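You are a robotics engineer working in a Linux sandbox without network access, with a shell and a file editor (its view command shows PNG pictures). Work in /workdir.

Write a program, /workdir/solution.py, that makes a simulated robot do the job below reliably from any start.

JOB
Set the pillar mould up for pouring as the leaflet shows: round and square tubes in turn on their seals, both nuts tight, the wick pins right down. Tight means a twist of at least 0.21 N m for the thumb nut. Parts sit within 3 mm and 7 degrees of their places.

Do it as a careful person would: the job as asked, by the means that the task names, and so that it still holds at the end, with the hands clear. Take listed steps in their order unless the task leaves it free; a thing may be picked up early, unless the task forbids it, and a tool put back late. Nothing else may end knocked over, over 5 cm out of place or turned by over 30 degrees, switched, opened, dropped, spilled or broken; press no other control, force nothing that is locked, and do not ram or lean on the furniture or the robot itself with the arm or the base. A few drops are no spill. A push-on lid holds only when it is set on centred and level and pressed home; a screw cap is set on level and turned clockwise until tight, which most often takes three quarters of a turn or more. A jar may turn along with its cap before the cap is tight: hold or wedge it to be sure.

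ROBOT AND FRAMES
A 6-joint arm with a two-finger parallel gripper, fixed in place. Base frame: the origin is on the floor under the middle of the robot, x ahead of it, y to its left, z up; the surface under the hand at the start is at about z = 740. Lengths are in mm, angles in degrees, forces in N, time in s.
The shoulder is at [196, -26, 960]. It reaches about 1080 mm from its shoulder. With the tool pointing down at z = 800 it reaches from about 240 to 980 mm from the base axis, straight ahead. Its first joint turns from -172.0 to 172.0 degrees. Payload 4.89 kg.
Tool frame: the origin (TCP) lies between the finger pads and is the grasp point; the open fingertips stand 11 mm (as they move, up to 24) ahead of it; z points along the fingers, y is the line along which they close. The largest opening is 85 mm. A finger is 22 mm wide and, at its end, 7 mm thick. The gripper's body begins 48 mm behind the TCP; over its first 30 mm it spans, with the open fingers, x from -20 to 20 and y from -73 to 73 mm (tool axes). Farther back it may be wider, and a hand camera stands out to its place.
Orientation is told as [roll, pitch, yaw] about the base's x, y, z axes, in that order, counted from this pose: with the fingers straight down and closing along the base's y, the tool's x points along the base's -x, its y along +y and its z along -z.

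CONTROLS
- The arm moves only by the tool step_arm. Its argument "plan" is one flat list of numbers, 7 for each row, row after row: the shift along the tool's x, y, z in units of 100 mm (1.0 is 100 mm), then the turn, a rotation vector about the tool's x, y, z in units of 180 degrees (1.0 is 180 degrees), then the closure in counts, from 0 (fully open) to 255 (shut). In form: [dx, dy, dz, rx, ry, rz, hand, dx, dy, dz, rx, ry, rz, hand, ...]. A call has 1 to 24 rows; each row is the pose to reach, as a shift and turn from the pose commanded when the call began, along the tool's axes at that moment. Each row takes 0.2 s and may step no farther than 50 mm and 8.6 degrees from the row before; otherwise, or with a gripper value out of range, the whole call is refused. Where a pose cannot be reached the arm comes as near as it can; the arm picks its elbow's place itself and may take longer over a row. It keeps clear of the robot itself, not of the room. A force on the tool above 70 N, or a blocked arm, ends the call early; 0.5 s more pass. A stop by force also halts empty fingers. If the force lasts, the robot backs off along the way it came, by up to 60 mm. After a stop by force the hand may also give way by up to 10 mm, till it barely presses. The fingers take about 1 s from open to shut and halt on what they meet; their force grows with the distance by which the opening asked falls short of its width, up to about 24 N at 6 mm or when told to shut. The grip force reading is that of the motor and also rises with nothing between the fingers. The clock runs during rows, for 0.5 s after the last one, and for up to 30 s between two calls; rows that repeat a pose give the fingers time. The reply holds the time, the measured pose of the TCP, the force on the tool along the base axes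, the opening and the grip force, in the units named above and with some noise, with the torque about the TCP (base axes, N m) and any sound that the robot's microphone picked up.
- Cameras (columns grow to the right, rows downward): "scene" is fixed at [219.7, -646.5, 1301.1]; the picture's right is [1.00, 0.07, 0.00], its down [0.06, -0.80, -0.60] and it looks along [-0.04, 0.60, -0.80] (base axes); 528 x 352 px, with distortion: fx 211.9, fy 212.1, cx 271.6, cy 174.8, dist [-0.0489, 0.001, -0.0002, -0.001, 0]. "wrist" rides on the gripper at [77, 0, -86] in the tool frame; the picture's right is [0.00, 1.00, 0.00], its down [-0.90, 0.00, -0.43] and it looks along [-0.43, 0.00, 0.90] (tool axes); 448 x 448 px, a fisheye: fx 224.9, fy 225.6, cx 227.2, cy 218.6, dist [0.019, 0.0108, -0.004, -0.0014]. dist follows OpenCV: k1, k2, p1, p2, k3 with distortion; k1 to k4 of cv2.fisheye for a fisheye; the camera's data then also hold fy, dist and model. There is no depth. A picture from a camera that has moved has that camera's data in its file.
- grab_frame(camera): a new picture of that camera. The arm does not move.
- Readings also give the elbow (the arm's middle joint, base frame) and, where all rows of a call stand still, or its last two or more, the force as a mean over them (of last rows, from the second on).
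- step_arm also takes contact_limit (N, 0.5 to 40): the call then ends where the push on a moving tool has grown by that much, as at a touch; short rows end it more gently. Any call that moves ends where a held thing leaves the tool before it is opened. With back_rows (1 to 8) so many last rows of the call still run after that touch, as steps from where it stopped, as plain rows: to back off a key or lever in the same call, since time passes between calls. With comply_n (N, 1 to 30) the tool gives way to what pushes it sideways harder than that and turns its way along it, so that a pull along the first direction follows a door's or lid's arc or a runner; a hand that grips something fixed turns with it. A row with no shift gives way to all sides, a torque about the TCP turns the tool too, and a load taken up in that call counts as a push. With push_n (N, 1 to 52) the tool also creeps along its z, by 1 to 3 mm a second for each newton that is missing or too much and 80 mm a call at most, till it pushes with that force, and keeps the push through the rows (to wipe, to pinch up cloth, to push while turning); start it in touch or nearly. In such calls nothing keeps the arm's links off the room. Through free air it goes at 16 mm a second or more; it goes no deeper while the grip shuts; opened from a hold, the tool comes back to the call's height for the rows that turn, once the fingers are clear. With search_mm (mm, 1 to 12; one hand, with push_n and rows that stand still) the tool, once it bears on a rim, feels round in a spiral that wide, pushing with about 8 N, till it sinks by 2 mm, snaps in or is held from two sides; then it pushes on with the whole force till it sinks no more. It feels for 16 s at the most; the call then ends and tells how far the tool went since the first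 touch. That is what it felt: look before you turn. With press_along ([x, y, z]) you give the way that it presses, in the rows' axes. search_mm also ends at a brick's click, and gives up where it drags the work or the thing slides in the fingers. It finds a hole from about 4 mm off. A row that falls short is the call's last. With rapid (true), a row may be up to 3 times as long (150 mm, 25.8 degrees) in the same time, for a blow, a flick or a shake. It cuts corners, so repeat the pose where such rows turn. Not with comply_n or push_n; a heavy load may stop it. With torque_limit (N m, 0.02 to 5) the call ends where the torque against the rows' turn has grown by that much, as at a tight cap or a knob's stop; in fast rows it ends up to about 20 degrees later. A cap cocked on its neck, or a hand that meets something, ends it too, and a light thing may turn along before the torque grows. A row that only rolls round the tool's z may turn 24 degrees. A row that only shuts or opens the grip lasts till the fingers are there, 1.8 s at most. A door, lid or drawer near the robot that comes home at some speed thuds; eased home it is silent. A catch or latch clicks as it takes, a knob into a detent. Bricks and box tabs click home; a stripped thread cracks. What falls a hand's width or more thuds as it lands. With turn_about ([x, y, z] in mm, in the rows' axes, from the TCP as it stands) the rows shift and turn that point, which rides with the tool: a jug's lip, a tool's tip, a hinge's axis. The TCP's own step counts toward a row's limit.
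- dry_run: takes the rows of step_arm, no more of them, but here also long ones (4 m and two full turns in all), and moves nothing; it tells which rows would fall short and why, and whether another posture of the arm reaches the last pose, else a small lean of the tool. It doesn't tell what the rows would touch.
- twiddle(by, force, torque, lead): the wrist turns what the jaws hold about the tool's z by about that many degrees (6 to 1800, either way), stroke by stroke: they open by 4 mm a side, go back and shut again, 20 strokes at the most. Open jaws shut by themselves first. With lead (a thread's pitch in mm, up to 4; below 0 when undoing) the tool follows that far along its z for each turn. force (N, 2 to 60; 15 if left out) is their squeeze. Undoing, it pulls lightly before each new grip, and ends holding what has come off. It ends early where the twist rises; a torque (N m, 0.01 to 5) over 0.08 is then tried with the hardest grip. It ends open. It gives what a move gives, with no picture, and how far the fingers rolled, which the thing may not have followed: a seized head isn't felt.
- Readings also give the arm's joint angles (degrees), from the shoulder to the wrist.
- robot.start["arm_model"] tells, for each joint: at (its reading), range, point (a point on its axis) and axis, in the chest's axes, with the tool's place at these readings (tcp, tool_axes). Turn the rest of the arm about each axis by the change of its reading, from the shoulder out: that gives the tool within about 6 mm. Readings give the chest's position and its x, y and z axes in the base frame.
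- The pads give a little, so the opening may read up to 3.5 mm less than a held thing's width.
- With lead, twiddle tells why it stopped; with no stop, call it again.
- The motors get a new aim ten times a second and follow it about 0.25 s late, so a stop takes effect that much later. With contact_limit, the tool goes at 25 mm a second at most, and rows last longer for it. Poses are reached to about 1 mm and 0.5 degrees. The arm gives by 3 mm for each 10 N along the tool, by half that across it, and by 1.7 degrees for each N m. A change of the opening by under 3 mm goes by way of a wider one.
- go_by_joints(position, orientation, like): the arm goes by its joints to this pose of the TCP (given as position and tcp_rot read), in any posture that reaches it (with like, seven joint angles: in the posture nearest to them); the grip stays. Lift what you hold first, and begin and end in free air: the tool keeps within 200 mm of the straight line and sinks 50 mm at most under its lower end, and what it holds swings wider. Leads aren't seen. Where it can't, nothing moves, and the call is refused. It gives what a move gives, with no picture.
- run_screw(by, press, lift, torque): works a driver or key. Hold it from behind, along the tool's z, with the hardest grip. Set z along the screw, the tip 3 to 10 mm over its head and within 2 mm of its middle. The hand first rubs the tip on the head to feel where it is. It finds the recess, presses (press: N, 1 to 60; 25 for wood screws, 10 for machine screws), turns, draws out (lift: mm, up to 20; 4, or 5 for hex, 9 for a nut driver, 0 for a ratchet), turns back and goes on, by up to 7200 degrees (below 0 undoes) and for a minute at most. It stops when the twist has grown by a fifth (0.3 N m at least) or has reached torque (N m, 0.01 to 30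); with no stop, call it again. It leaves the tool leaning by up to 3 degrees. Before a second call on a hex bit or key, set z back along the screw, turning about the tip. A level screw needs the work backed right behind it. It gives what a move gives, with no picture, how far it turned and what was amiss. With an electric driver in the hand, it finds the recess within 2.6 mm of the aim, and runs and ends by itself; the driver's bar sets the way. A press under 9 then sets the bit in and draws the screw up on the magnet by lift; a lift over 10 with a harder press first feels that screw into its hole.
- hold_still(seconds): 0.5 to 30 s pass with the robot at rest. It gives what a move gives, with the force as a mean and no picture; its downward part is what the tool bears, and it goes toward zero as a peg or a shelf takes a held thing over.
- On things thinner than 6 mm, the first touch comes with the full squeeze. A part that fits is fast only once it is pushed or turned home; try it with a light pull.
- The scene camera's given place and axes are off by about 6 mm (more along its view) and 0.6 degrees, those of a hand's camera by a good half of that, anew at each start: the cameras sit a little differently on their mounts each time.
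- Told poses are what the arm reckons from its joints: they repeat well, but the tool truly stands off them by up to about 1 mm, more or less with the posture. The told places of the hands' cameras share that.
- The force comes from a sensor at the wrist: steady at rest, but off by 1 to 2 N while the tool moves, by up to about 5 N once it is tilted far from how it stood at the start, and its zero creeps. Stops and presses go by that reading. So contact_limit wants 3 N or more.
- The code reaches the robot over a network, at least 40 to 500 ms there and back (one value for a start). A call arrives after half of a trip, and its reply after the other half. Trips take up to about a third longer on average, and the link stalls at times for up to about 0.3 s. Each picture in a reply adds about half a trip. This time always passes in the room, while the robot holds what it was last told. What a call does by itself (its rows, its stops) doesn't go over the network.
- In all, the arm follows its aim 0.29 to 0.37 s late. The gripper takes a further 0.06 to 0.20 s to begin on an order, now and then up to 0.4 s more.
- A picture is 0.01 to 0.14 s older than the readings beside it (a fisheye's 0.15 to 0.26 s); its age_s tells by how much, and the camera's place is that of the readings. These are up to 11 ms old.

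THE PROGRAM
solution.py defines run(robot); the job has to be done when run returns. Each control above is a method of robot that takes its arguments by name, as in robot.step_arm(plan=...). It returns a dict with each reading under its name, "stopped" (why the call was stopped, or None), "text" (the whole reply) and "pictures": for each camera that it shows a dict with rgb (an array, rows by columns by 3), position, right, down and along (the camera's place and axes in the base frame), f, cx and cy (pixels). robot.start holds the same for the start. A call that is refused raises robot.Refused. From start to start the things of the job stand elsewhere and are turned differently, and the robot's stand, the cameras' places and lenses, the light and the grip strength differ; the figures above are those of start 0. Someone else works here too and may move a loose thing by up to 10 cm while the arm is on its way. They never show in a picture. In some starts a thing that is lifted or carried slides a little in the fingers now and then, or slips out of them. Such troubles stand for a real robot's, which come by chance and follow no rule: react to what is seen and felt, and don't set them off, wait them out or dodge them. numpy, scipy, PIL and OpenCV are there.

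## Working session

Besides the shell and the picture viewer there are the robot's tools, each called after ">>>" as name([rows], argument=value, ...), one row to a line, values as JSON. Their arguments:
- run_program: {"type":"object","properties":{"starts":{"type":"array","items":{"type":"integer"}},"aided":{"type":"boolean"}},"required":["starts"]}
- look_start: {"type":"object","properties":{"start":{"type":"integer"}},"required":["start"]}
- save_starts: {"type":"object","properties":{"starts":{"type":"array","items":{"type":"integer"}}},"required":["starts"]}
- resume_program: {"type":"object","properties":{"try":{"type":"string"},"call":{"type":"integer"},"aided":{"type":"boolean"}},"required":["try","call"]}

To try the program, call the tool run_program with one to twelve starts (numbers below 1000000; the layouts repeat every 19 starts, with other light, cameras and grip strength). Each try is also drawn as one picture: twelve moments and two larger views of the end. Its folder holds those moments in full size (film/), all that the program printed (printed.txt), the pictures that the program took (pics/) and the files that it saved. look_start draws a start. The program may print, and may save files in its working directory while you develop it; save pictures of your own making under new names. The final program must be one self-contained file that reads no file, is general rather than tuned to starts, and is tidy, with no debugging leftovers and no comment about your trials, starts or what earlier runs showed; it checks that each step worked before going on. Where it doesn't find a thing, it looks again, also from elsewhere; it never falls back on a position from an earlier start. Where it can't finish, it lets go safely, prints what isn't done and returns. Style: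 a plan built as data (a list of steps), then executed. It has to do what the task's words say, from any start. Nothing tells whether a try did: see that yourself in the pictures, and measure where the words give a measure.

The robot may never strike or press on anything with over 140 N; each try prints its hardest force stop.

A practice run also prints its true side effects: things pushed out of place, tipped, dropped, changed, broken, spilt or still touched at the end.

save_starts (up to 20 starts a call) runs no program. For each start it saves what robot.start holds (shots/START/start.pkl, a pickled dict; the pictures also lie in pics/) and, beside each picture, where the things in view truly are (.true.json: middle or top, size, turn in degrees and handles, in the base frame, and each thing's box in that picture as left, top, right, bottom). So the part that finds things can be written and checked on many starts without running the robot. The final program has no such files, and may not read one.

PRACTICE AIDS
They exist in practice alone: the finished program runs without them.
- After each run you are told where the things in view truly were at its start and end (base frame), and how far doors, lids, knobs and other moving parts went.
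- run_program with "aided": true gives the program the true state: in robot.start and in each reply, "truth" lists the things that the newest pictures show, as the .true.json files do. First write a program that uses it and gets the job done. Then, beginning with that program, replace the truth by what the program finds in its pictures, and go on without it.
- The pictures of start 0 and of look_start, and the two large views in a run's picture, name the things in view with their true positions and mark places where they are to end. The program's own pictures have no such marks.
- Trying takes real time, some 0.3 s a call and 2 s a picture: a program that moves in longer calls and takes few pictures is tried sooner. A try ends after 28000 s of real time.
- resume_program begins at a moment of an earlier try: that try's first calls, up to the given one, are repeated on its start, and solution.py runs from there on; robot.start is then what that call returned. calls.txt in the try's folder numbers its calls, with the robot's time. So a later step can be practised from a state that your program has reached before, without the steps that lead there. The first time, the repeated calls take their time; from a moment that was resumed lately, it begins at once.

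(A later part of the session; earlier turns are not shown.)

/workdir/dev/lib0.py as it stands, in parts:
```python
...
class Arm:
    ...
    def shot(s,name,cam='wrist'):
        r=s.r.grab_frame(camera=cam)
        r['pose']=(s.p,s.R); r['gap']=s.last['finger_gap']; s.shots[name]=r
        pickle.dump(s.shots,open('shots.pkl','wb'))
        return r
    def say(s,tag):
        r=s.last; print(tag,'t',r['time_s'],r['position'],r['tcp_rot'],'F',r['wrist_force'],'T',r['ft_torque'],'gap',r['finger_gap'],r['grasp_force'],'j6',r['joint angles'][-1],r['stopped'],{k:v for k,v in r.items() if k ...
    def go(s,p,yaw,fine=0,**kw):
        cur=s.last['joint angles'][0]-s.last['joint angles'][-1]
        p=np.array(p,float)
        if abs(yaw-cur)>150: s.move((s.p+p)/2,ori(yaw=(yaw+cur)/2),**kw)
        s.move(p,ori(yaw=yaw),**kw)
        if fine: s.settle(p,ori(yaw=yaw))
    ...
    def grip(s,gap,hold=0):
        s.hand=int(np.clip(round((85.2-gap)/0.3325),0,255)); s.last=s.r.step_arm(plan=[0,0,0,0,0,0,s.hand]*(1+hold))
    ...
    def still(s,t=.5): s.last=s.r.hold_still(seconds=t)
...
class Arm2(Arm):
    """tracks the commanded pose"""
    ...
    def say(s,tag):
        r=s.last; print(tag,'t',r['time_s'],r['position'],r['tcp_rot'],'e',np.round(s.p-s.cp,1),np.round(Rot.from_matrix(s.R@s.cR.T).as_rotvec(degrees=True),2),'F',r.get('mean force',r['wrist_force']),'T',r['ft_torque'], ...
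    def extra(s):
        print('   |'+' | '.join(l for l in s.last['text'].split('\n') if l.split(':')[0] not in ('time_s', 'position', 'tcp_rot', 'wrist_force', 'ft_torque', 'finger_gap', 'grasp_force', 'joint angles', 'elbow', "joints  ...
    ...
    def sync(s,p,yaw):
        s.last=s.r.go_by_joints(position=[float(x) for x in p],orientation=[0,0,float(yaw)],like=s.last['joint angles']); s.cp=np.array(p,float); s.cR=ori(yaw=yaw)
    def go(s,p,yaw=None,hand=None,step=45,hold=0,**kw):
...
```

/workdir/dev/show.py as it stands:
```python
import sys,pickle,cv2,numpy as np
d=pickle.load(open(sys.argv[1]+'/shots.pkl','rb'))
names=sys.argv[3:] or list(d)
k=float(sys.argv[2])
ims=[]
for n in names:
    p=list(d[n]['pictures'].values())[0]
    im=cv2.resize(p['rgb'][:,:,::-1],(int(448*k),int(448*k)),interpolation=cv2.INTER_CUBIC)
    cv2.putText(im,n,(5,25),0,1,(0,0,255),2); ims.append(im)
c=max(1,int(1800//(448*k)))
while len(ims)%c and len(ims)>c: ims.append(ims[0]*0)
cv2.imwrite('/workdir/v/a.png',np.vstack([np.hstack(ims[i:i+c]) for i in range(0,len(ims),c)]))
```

```bash
cd /workdir; cut -c1-400 runs/007*/printed.txt; tail -12 runs/007*/calls.txt;  python3 dev/show.py runs/007_start1 1.0
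```

```text
sync t 603.1 [793.3, -441.7, 800.3] [-0.1, -0.2, -136.9] e [0.3 0.3 0.3] [-0.06  0.21  0.1 ] F [0.3, -0.8, 0.3] T [0.1, 0.03, 0.01] gap 42.0 0.0 j6 96.9 
0.6671798229217529
at t 604.2 [793.5, -442.7, 766.6] [-0.1, -0.2, -136.9] e [-0.1 -0.1  0.6] [-0.06  0.21  0.1 ] F [0.2, -0.7, 0.5] T [0.1, 0.01, 0.01] gap 42.0 0.1 j6 96.8 
2.7192463874816895
grip t 606.0 [793.3, -442.4, 766.5] [-0.1, -0.2, -136.9] e [-0.3  0.2  0.5] [-0.06  0.21  0.1 ] F [-0.32, -0.99, 0.42] T [0.22, -0.01, 0.01] gap 19.9 28.9 j6 96.8 
5.171517372131348
lift t 607.8 [794.3, -442.7, 901.2] [-0.1, -0.2, -136.9] e [ 0.7 -0.1  0.2] [-0.06  0.21  0.1 ] F [-0.5, -0.24, -1.73] T [0.07, -0.06, 0.01] gap 19.9 28.8 j6 96.8 
7.651392221450806
8.919398546218872
hover t 611.0 [659.1, -411.1, 890.5] [0.0, 0.0, -139.1] e [0.7 0.2 0.5] [0.   0.   0.25] F [0.73, -0.53, -2.41] T [0.06, 0.11, 0.02] gap 19.9 29.2 j6 94.0 
0 1 t 612.4 [658.9, -412.0, 889.7] [0.0, 0.0, -139.1] e [-0.2  0.  -0.3] [0.   0.   0.25] F [0.4, -0.4, -2.4] T [0.04, 0.04, 0.01] gap 19.9 29.0 j6 93.9 
  down t 614.6 [659.1, -411.9, 880.2] [0.0, 0.0, -139.1] e [0.  0.1 0.2] [0.   0.   0.25] F [0.1, 0.0, -2.9] T [0.06, 0.05, -0.04] gap 19.9 28.7 j6 94.0 
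0 2 t 616.8 [659.5, -413.2, 890.5] [0.0, 0.0, -139.1] e [-0.2 -0.4  0.5] [0.   0.   0.25] F [0.3, -0.6, -3.2] T [0.08, 0.03, 0.01] gap 19.9 29.4 j6 93.9 
  down t 618.8 [659.2, -411.9, 884.8] [0.0, -0.1, -139.1] e [-0.5  0.9  0. ] [-0.07  0.08  0.25] F [-0.3, -0.7, -2.5] T [0.09, -0.04, 0.0] gap 19.9 28.6 j6 94.0 stopped in row 7: the force on the tool changed by
0 3 t 620.8 [660.6, -413.2, 889.8] [0.0, 0.0, -139.1] e [ 0.2  0.4 -0.2] [0.   0.   0.25] F [0.2, -0.8, -2.4] T [0.12, 0.02, 0.01] gap 19.9 29.4 j6 94.0 
  down t 622.7 [660.3, -412.8, 885.6] [0.0, 0.0, -139.1] e [-0.1  0.8  0. ] [0.   0.   0.25] F [0.4, -0.4, -2.2] T [0.07, 0.07, -0.01] gap 19.9 28.6 j6 94.0 stopped in row 6: the force on the tool changed by
0 -1 t 624.7 [657.8, -410.3, 890.9] [0.1, 0.0, -139.1] e [0.  0.2 0.9] [-0.08 -0.07  0.25] F [0.2, -0.7, -2.1] T [0.1, 0.01, 0.02] gap 19.9 28.7 j6 94.0 
  down t 626.9 [658.1, -410.7, 879.8] [0.0, 0.0, -139.1] e [ 0.3 -0.2 -0.2] [0.   0.   0.25] F [-0.4, -0.1, -2.1] T [0.01, -0.06, 0.01] gap 19.9 29.4 j6 94.0 
0 -2 t 628.9 [657.4, -409.6, 890.1] [0.0, 0.0, -139.1] e [0.3 0.2 0.1] [0.   0.   0.25] F [0.5, -0.5, -2.4] T [0.08, 0.06, 0.02] gap 19.9 28.9 j6 94.0 
  down t 631.1 [658.0, -410.5, 882.8] [0.1, 0.0, -139.1] e [ 0.9 -0.7  0. ] [-0.08 -0.07  0.25] F [1.8, -3.2, -3.3] T [0.08, 0.01, -0.02] gap 19.9 28.6 j6 94.0 stopped in row 7: the force on the tool changed by
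0 -3 t 633.1 [656.4, -408.6, 890.4] [0.0, 0.0, -139.1] e [-0.1  0.4  0.4] [0.   0.   0.25] F [0.2, -0.7, -2.4] T [0.1, 0.01, 0.0] gap 19.9 28.1 j6 94.0 
  down t 635.1 [656.7, -409.5, 885.6] [0.0, 0.0, -139.1] e [ 0.2 -0.5  0. ] [0.   0.   0.25] F [0.4, -1.1, -1.1] T [0.03, -0.04, 0.05] gap 19.9 28.8 j6 94.0 stopped in row 6: the force on the tool changed by
55.819562673568726
seat t 641.7 [658.9, -411.4, 858.8] [0.0, -0.1, -139.1] e [ 0.5 -0.1  0. ] [-0.07  0.08  0.25] F [0.1, -0.4, -2.0] T [0.02, 0.03, 0.02] gap 19.9 29.1 j6 94.0 stopped in row 20: the force on the tool changed b
open t 643.1 [658.9, -411.4, 858.8] [0.0, -0.1, -139.1] e [ 0.5 -0.1  0. ] [-0.07  0.08  0.25] F [-0.22, -0.44, -0.74] T [0.07, -0.01, 0.02] gap 39.6 0.1 j6 94.0 
71.78851461410522
grip t 649.3 [475.6, -372.2, 767.4] [0.0, -0.1, -139.2] e [ 0.   0.2 -0.2] [-0.07  0.08 -0.2 ] F [0.33, -0.72, 0.04] T [0.1, 0.05, 0.02] gap 28.8 28.6 j6 83.5 
hover t 653.9 [540.1, -512.9, 891.2] [0.0, -0.1, -139.2] e [ 0.   0.  -0.4] [-0.07  0.08  0.15] F [0.48, -0.58, -0.64] T [0.09, 0.01, 0.01] gap 28.8 29.2 j6 81.3 
84.4473032951355
0 3 t 655.1 [542.1, -514.5, 891.3] [0.0, -0.1, -139.2] e [ 0.1  0.7 -0.3] [-0.07  0.08  0.15] F [-0.1, -0.3, -0.7] T [0.05, -0.03, 0.03] gap 28.8 28.3 j6 81.4 
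  down t 657.0 [541.6, -515.4, 887.8] [0.0, 0.0, -139.2] e [-0.4 -0.2  0. ] [0.   0.   0.15] F [0.3, -0.4, 0.4] T [0.04, 0.0, 0.02] gap 28.8 28.7 j6 81.3 stopped in row 6: the force on the tool changed by
   |stopped in row 6: the force on the tool changed by as much as was asked; the commanded pose now lies on the row's line, as far along as the tool got
  up t 658.0 [541.7, -515.4, 891.6] [0.0, -0.1, -139.2] e [-0.3 -0.2  0. ] [-0.07  0.08  0.15] F [0.0, -0.5, -0.9] T [0.07, -0.01, 0.0] gap 28.8 29.4 j6 81.3 
0 2 t 659.0 [542.1, -514.5, 891.3] [0.0, -0.1, -139.2] e [ 0.7 -0.1 -0.3] [-0.07  0.08  0.15] F [0.0, -0.8, -0.5] T [0.11, 0.0, 0.01] gap 28.8 29.0 j6 81.4 
  down t 661.0 [541.6, -513.9, 886.4] [-0.1, 0.0, -139.2] e [0.2 0.5 0. ] [0.08 0.07 0.15] F [0.2, -0.3, -0.2] T [0.16, 0.08, 0.01] gap 28.8 29.1 j6 81.4 stopped in row 7: the force on the tool changed by
   |stopped in row 7: the force on the tool changed by as much as was asked; the commanded pose now lies on the row's line, as far along as the tool got
  up t 662.0 [541.8, -514.1, 891.6] [0.0, -0.1, -139.2] e [0.4 0.3 0. ] [-0.07  0.08  0.15] F [0.1, -0.7, -1.0] T [0.09, 0.0, 0.01] gap 28.8 29.4 j6 81.4 
0 1 t 663.0 [540.7, -513.6, 891.5] [0.0, 0.0, -139.2] e [-0.   0.1 -0.1] [0.   0.   0.15] F [0.3, -0.6, -0.7] T [0.09, 0.03, 0.0] gap 28.8 28.9 j6 81.3 
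  down t 665.1 [540.9, -513.7, 885.7] [-0.1, 0.0, -139.2] e [ 0.2 -0.   0. ] [0.08 0.07 0.15] F [0.4, -0.5, -1.5] T [0.14, 0.01, 0.01] gap 28.8 28.9 j6 81.3 stopped in row 7: the force on the tool changed by
   |stopped in row 7: the force on the tool changed by as much as was asked; the commanded pose now lies on the row's line, as far along as the tool got
  up t 666.2 [540.8, -513.5, 891.5] [0.0, -0.1, -139.2] e [ 0.1  0.2 -0.1] [-0.07  0.08  0.15] F [0.5, -1.2, -1.3] T [0.18, 0.05, 0.0] gap 28.8 28.8 j6 81.3 
0 0 t 667.2 [540.1, -512.4, 891.6] [0.0, -0.1, -139.2] e [0.  0.5 0. ] [-0.07  0.08  0.15] F [0.3, -0.8, -1.1] T [0.12, 0.02, 0.01] gap 28.8 28.3 j6 81.3 
  down t 669.4 [540.5, -512.7, 881.9] [0.0, -0.1, -139.2] e [0.4 0.2 0.3] [-0.07  0.08  0.15] F [0.7, -1.2, -0.4] T [0.17, 0.08, 0.02] gap 28.8 28.2 j6 81.3 
   |
tw t 698.5 [539.3, -513.4, 880.2] [0.1, -0.3, -139.2] e [-0.8 -0.5 -1.4] [-0.27  0.16  0.15] F [0.08, -0.89, -0.07] T [0.14, 0.03, 0.01] gap 43.9 0.1 j6 81.3 
   |mean force: [0.08, -0.89, -0.07] | fingers rolled: 360.0 | strokes: 3
167.71475172042847
tw t 728.1 [539.8, -512.9, 879.1] [-0.3, -0.3, -139.4] e [-0.3  0.  -2.5] [ 0.03  0.42 -0.05] F [0.0, -1.04, -0.07] T [0.18, 0.02, 0.0] gap 43.9 0.1 j6 81.6 
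   |mean force: [0.0, -1.04, -0.07] | fingers rolled: 360.0 | strokes: 3
225.2810697555542
tw t 758.5 [540.0, -512.8, 878.6] [-0.6, -0.5, -138.9] e [-0.1  0.1 -3. ] [0.13 0.77 0.45] F [-0.41, -1.35, -0.14] T [0.2, -0.05, 0.01] gap 43.9 0.0 j6 81.2 
   |mean force: [-0.41, -1.35, -0.14] | fingers rolled: 360.0 | strokes: 3
284.7445991039276
433 663.0 s step_arm
434 665.1 s step_arm
435 666.2 s step_arm
436 667.2 s step_arm
437 669.4 s step_arm
438 669.5 s grab_frame
439 698.5 s twiddle
440 698.7 s grab_frame
441 728.1 s twiddle
442 728.3 s grab_frame
443 758.5 s twiddle
444 758.6 s grab_frame
```

View /workdir/v/a.png

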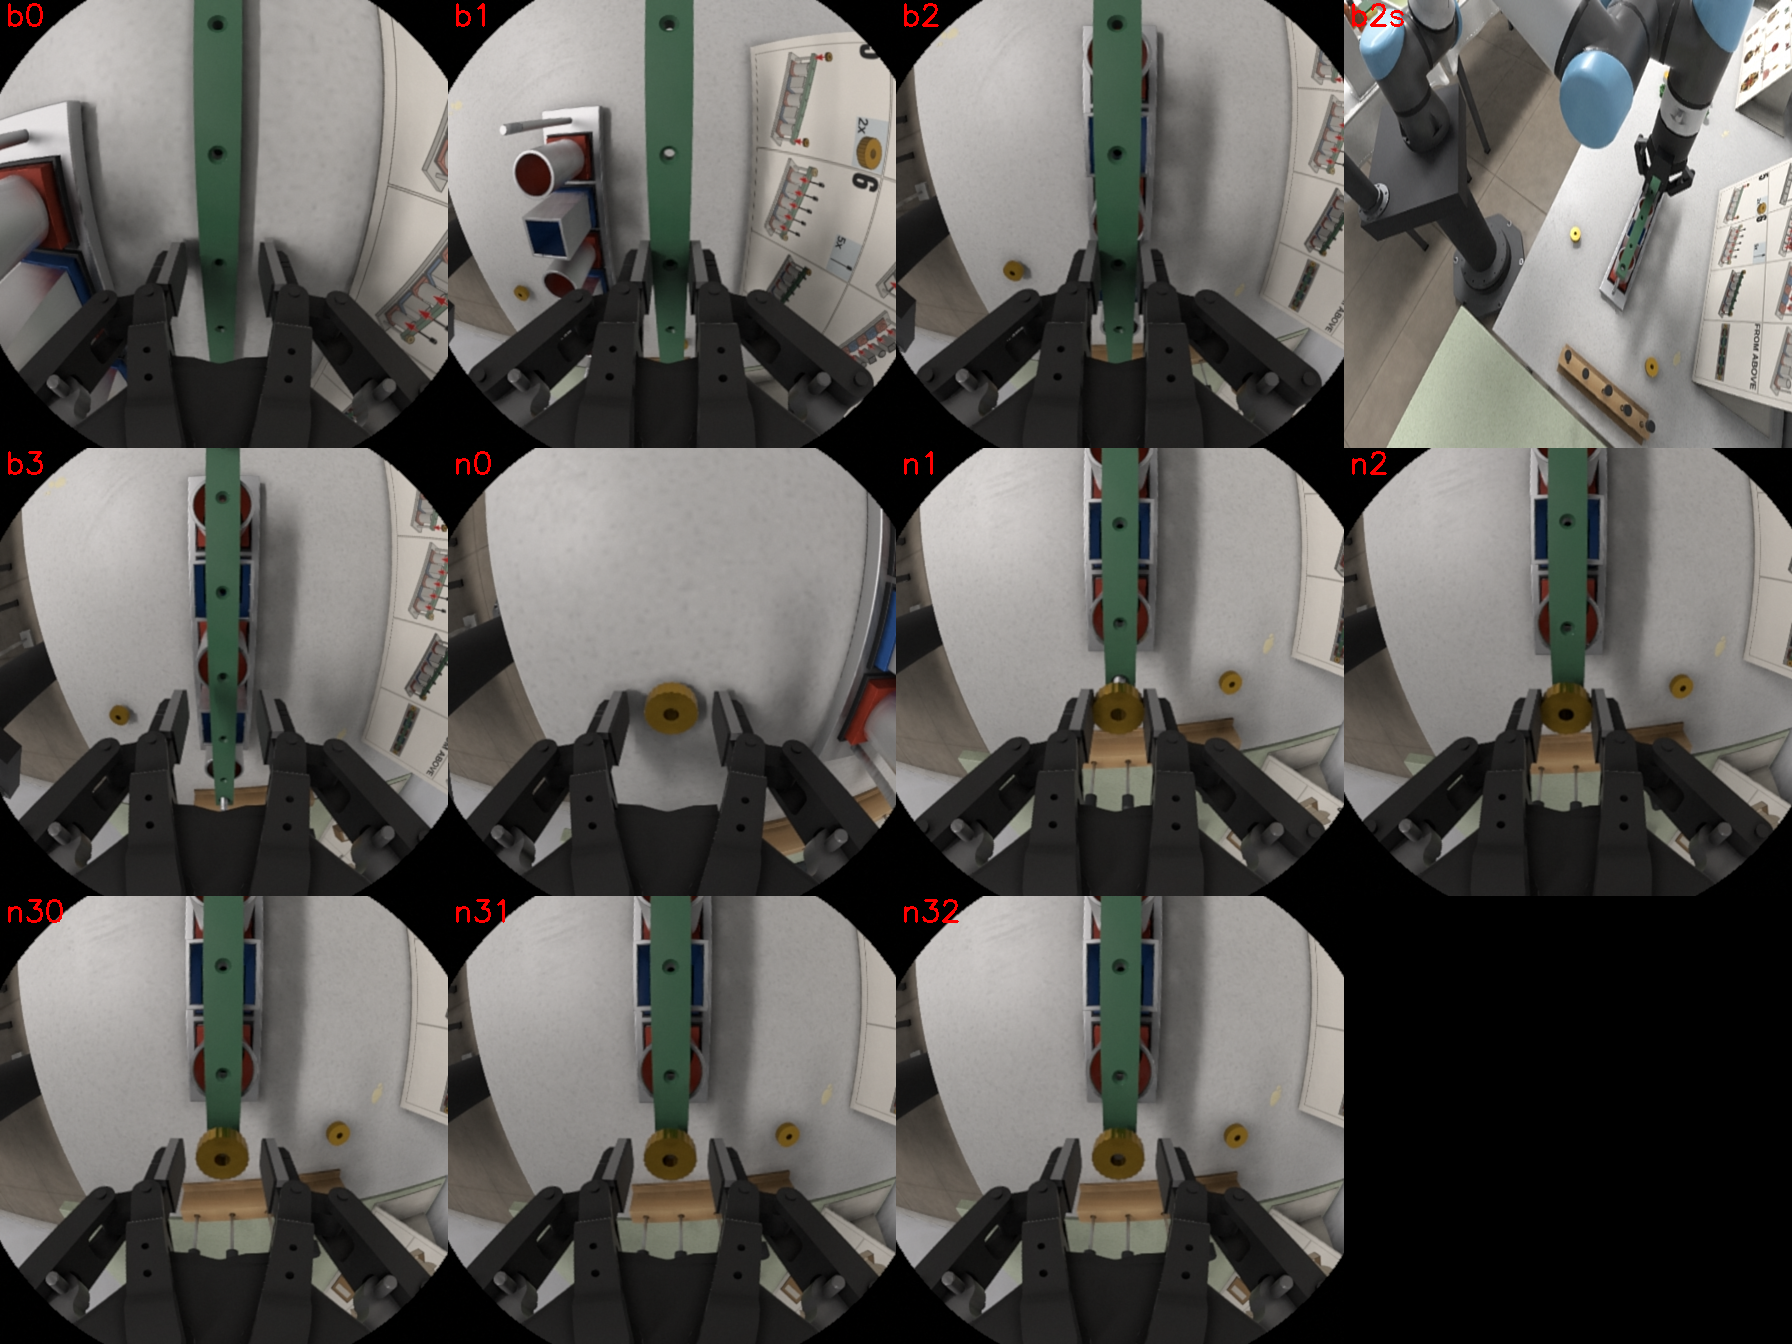

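```bash
cd /workdir; cat dev/lib0.py > solution.py; cat >> solution.py <<'EOF'
def cnt(gap): return int(np.clip(round((85.2-gap)/0.3325),0,255))
def run(robot):
    t0=time.time()
    a=Arm2(robot); a.hand=130
    a.sync([793,-442,800],-137)
    a.go([793.6,-442.6,740+24+2],-137)
    a.grip(0)
    a.go(a.cp+135*Z)
    H=B+(26+120+4)*Z
    a.go(H+10*Z,by-180)
    a.go(H); a.go(H-40*Z,step=3,contact_limit=8); a.say('seat'); a.grip(40); a.go(a.cp+40*Z)
    def roll(deg,dz=0,step=24,**kw):
        n=int(np.ceil(abs(deg)/step)); y0=a.yaw
        a.last=robot.step_arm(plan=[x for k in range(1,n+1) for x in [0,0,dz*k/n/100,0,0,deg*k/n/180,a.hand]],**kw)
        if a.last['stopped']: f=(y0-a.yaw)/deg
        else: f=1
        a.cR=a.cR@Rot.from_rotvec([0,0,deg*f],degrees=True).as_matrix(); a.cp=a.cp-dz*f*Z
    for ni,(xy,s) in enumerate((([475.6,-372.4],-1),([588,-653],1))):
        a.go([*xy,900],-139,hand=110); a.go([*xy,740+23.6+4],-139); a.grip(0); a.say('grip'); a.go(a.cp+140*Z)
        H=B+s*156*u+(27.6+120+4)*Z
        a.go(H+15*Z,-200); a.go(H,hold=1); a.say('hover'); a.shot(f'n{ni}a')
        a.go(a.cp-18*Z,step=2,contact_limit=6); a.say('  down'); a.extra(); a.shot(f'n{ni}b')
        a.grip(38); a.say('open');  a.shot(f'n{ni}c')
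        for k in range(12):
            a.grip(26.5); a.say('shut')
            try: roll(312,1.08,torque_limit=.1)
            except robot.Refused as e:
                print(e); a.go(a.cp-.5*Z); roll(312,0,torque_limit=.1); a.say('rolled'); st=a.last['stopped']
                if not st: a.go(a.cp-.5*Z)
            else: st=a.last['stopped']
            a.say(f'stroke {k}'); a.extra()
            if st: break
            a.grip(38); roll(-312); a.shot(f'n{ni}s{k}')
            print([t['centre']+[t['yaw']] for t in a.shots[f'n{ni}s{k}']['truth'] if t['name']=='thumb nut'])
        a.grip(38); roll(a.yaw+139); a.still(); a.say('free'); a.shot(f'n{ni}t')
        print([t['centre']+[t['yaw']] for t in a.shots[f'n{ni}t']['truth'] if t['name']=='thumb nut'])
        if ni==0:
            a.grip(0); a.say('shut')
            for k in range(14):
                roll(4,step=2); a.say('slow')
                if abs(a.last['ft_torque'][2])>.32: break
            a.still(); a.say('still'); a.grip(45)
        else:
            a.last=robot.twiddle(by=120,lead=1.25,torque=0.3); a.say('tw'); a.extra(); a.cp=a.p; a.cR=a.R
        a.go(a.cp+40*Z); a.shot(f'n{ni}e')
        print([t['centre']+[t['yaw']] for t in a.shots[f'n{ni}e']['truth'] if t['name']=='thumb nut'])
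        print(time.time()-t0)
    for i,xy in ((-2,[397,-591]),(-1,[427,-622])):
        a.go([*xy,930],-49,hand=cnt(35)); a.go([*xy,852+24-16],-49); a.shot(f'p{i}a'); a.grip(0); a.say('grip'); a.go(a.cp+125*Z,step=25); a.say('lift'); a.shot(f'p{i}b')
        H=B+58*i*u+(106+114+4)*Z
        a.go(H+20*Z,-49); a.go(H,hold=1); a.say('hover'); a.shot(f'p{i}c')
        a.go(H-20*Z,step=3,contact_limit=5); a.say('in')
        if not a.last['stopped']:
            a.go(H-110*Z,step=5,contact_limit=5); a.say('down'); a.extra(); a.shot(f'p{i}d')
        a.grip(35); a.go(a.cp+40*Z); a.shot(f'p{i}e')
        print([t['centre']+t['foot_top_z'] for t in a.shots[f'p{i}e']['truth'] if t['name']=='wick pin'])
        a.grip(0); a.go(a.cp-40*Z,step=4,contact_limit=8); a.say('press'); a.go(a.cp+60*Z)
EOF
```

```text
(no output)
```

>>> resume_program(try="006_start1", call=385, aided=true)

```text
start 1: the program ran to its end; ended at 938 s after 194 calls; force stops 0; side effects: none; picture: runs/008_start1/film.png
truly, at the start (base frame, mm): mould base middle [658.0, -412.0, 800.0], turned -139.0 degrees; round mould seal middle [734.0, -139.0, 750.0], turned -27.0 degrees; round mould tube middle [795.0, -1.0, 772.0], turned 177.0 degrees; wick pin middle [397.0, -591.0, 799.0], turned -134.0 degrees; square mould seal middle [697.0, -227.0, 750.0], turned -8.0 degrees; square mould tube middle [814.0, -191.0, 772.0], turned -136.0 degrees; wick pin middle [427.0, -622.0, 799.0], turned -134.0 degrees; round mould seal middle [612.0, -310.0, 750.0], turned 61.0 degrees; round mould tube middle [884.0, -116.0, 772.0], turned 142.0 degrees; wick pin middle [462.0, -654.0, 799.0], turned -134.0 degrees; square mould seal middle [404.0, -421.0, 750.0], turned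 -164.0 degrees; square mould tube middle [954.0, -211.0, 772.0], turned -86.0 degrees; wick pin middle [492.0, -685.0, 799.0], turned -134.0 degrees; round mould seal middle [540.0, -268.0, 750.0], turned -116.0 degrees; round mould tube middle [867.0, -270.0, 772.0], turned -130.0 degrees; wick pin middle [525.0, -715.0, 799.0], turned -134.0 degrees
truly, at the end (base frame, mm): mould base middle [658.0, -411.0, 800.0], turned -139.0 degrees; round mould seal middle [658.0, -411.0, 764.0], turned 41.0 degrees; round mould tube middle [570.0, -488.0, 799.0], turned 87.0 degrees; wick pin middle [554.0, -588.0, 745.0], turned 129.0 degrees; square mould seal middle [702.0, -373.0, 764.0], turned 41.0 degrees; square mould tube middle [702.0, -373.0, 799.0], turned -139.0 degrees; wick pin middle [452.0, -590.0, 799.0], turned -144.0 degrees; round mould seal middle [746.0, -335.0, 764.0], turned 41.0 degrees; round mould tube middle [659.0, -411.0, 799.0], turned -38.0 degrees; wick pin middle [481.0, -626.0, 799.0], turned -144.0 degrees; square mould seal middle [613.0, -449.0, 764.0], turned 131.0 degrees; square mould tube middle [614.0, -450.0, 799.0], turned -140.0 degrees; wick pin middle [504.0, -663.0, 799.0], turned -144.0 degrees; round mould seal middle [570.0, -487.0, 764.0], turned -139.0 degrees; round mould tube middle [746.0, -335.0, 799.0], turned -41.0 degrees; wick pin middle [530.0, -699.0, 799.0], turned -147.0 degrees
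0.4  0.4] [ 0.22  0.06 -0.3 ] F [0.5, -0.9, 0.1] T [0.13, 0.08, -0.01] gap 0.0 23.4 j6 -22.4 
hover t 898.0 [571.1, -487.6, 964.4] [0.1, 0.2, -49.3] e [ 0.7 -0.8  0.4] [ 0.22  0.06 -0.3 ] F [-0.2, -1.0, 0.1] T [0.15, -0.04, 0.02] gap 0.0 23.1 j6 -5.3 
in t 900.5 [571.2, -487.6, 944.3] [0.1, 0.2, -49.3] e [ 0.8 -0.8  0.3] [ 0.22  0.06 -0.3 ] F [0.0, -0.9, 0.4] T [0.14, -0.01, 0.01] gap 0.0 23.6 j6 -5.3 
down t 904.6 [571.4, -487.0, 869.7] [0.1, 0.2, -49.3] e [ 1.  -0.2  0. ] [ 0.22  0.06 -0.3 ] F [0.4, -1.0, 0.5] T [0.12, 0.01, 0.02] gap 0.0 23.2 j6 -5.3 stopped in row 18: the force on the tool changed b
   |stopped in row 18: the force on the tool changed by as much as was asked; the commanded pose now lies on the row's line, as far along as the tool got
[[554.0, -588.0, 745.0, 732.0, 758.0], [436.0, -607.0, 799.0, 746.0, 852.0], [468.0, -641.0, 799.0, 746.0, 852.0], [498.0, -672.0, 799.0, 746.0, 852.0], [530.0, -704.0, 799.0, 746.0, 852.0]]
press t 912.1 [571.3, -487.0, 869.6] [0.1, 0.2, -49.3] e [ 0.9 -0.2 -0.1] [ 0.22  0.06 -0.3 ] F [0.0, -1.1, 0.4] T [0.14, 0.03, 0.02] gap 0.0 23.4 j6 -5.3 
grip t 917.9 [426.7, -622.1, 864.2] [0.0, -0.1, -49.3] e [-0.3 -0.1  4.2] [-0.08 -0.07 -0.3 ] F [0.65, -0.82, 7.39] T [0.09, -0.01, 0.0] gap 24.7 18.2 j6 -20.9 
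lift t 918.8 [426.7, -621.3, 859.4] [0.2, 0.3, -49.3] e [-0.3  0.7  0. ] [ 0.36  0.04 -0.3 ] F [-1.2, -0.5, 0.0] T [0.06, -0.18, 0.03] gap 0.0 23.2 j6 -20.9 stopped in row 2: the held thing left the tool; th
hover t 922.6 [614.6, -450.0, 964.7] [0.2, 0.2, -49.3] e [ 0.2 -0.9  0.7] [ 0.28 -0.02 -0.3 ] F [-0.4, -1.4, 0.4] T [0.2, -0.06, 0.02] gap 0.0 23.5 j6 -0.6 
in t 925.0 [615.0, -450.3, 945.2] [0.2, 0.1, -49.3] e [ 0.6 -1.2  1.2] [ 0.21 -0.09 -0.3 ] F [0.0, -0.7, 0.3] T [0.1, -0.01, 0.02] gap 0.0 23.5 j6 -0.6 
down t 929.2 [615.5, -449.2, 869.8] [0.2, 0.2, -49.3] e [ 1.1 -0.1  0. ] [ 0.28 -0.02 -0.3 ] F [0.1, -1.2, 0.8] T [0.16, -0.01, 0.03] gap 0.0 24.4 j6 -0.6 stopped in row 17: the force on the tool changed b
   |stopped in row 17: the force on the tool changed by as much as was asked; the commanded pose now lies on the row's line, as far along as the tool got
[[554.0, -588.0, 745.0, 732.0, 758.0], [452.0, -590.0, 799.0, 746.0, 852.0], [481.0, -626.0, 799.0, 746.0, 852.0], [504.0, -663.0, 799.0, 746.0, 852.0], [530.0, -699.0, 799.0, 746.0, 852.0]]
press t 936.6 [614.3, -449.3, 870.5] [0.2, 0.1, -49.3] e [-0.1 -0.2  0.7] [ 0.21 -0.09 -0.3 ] F [-0.2, -1.0, 0.0] T [0.14, -0.04, 0.02] gap 0.0 18.9 j6 -0.6
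```

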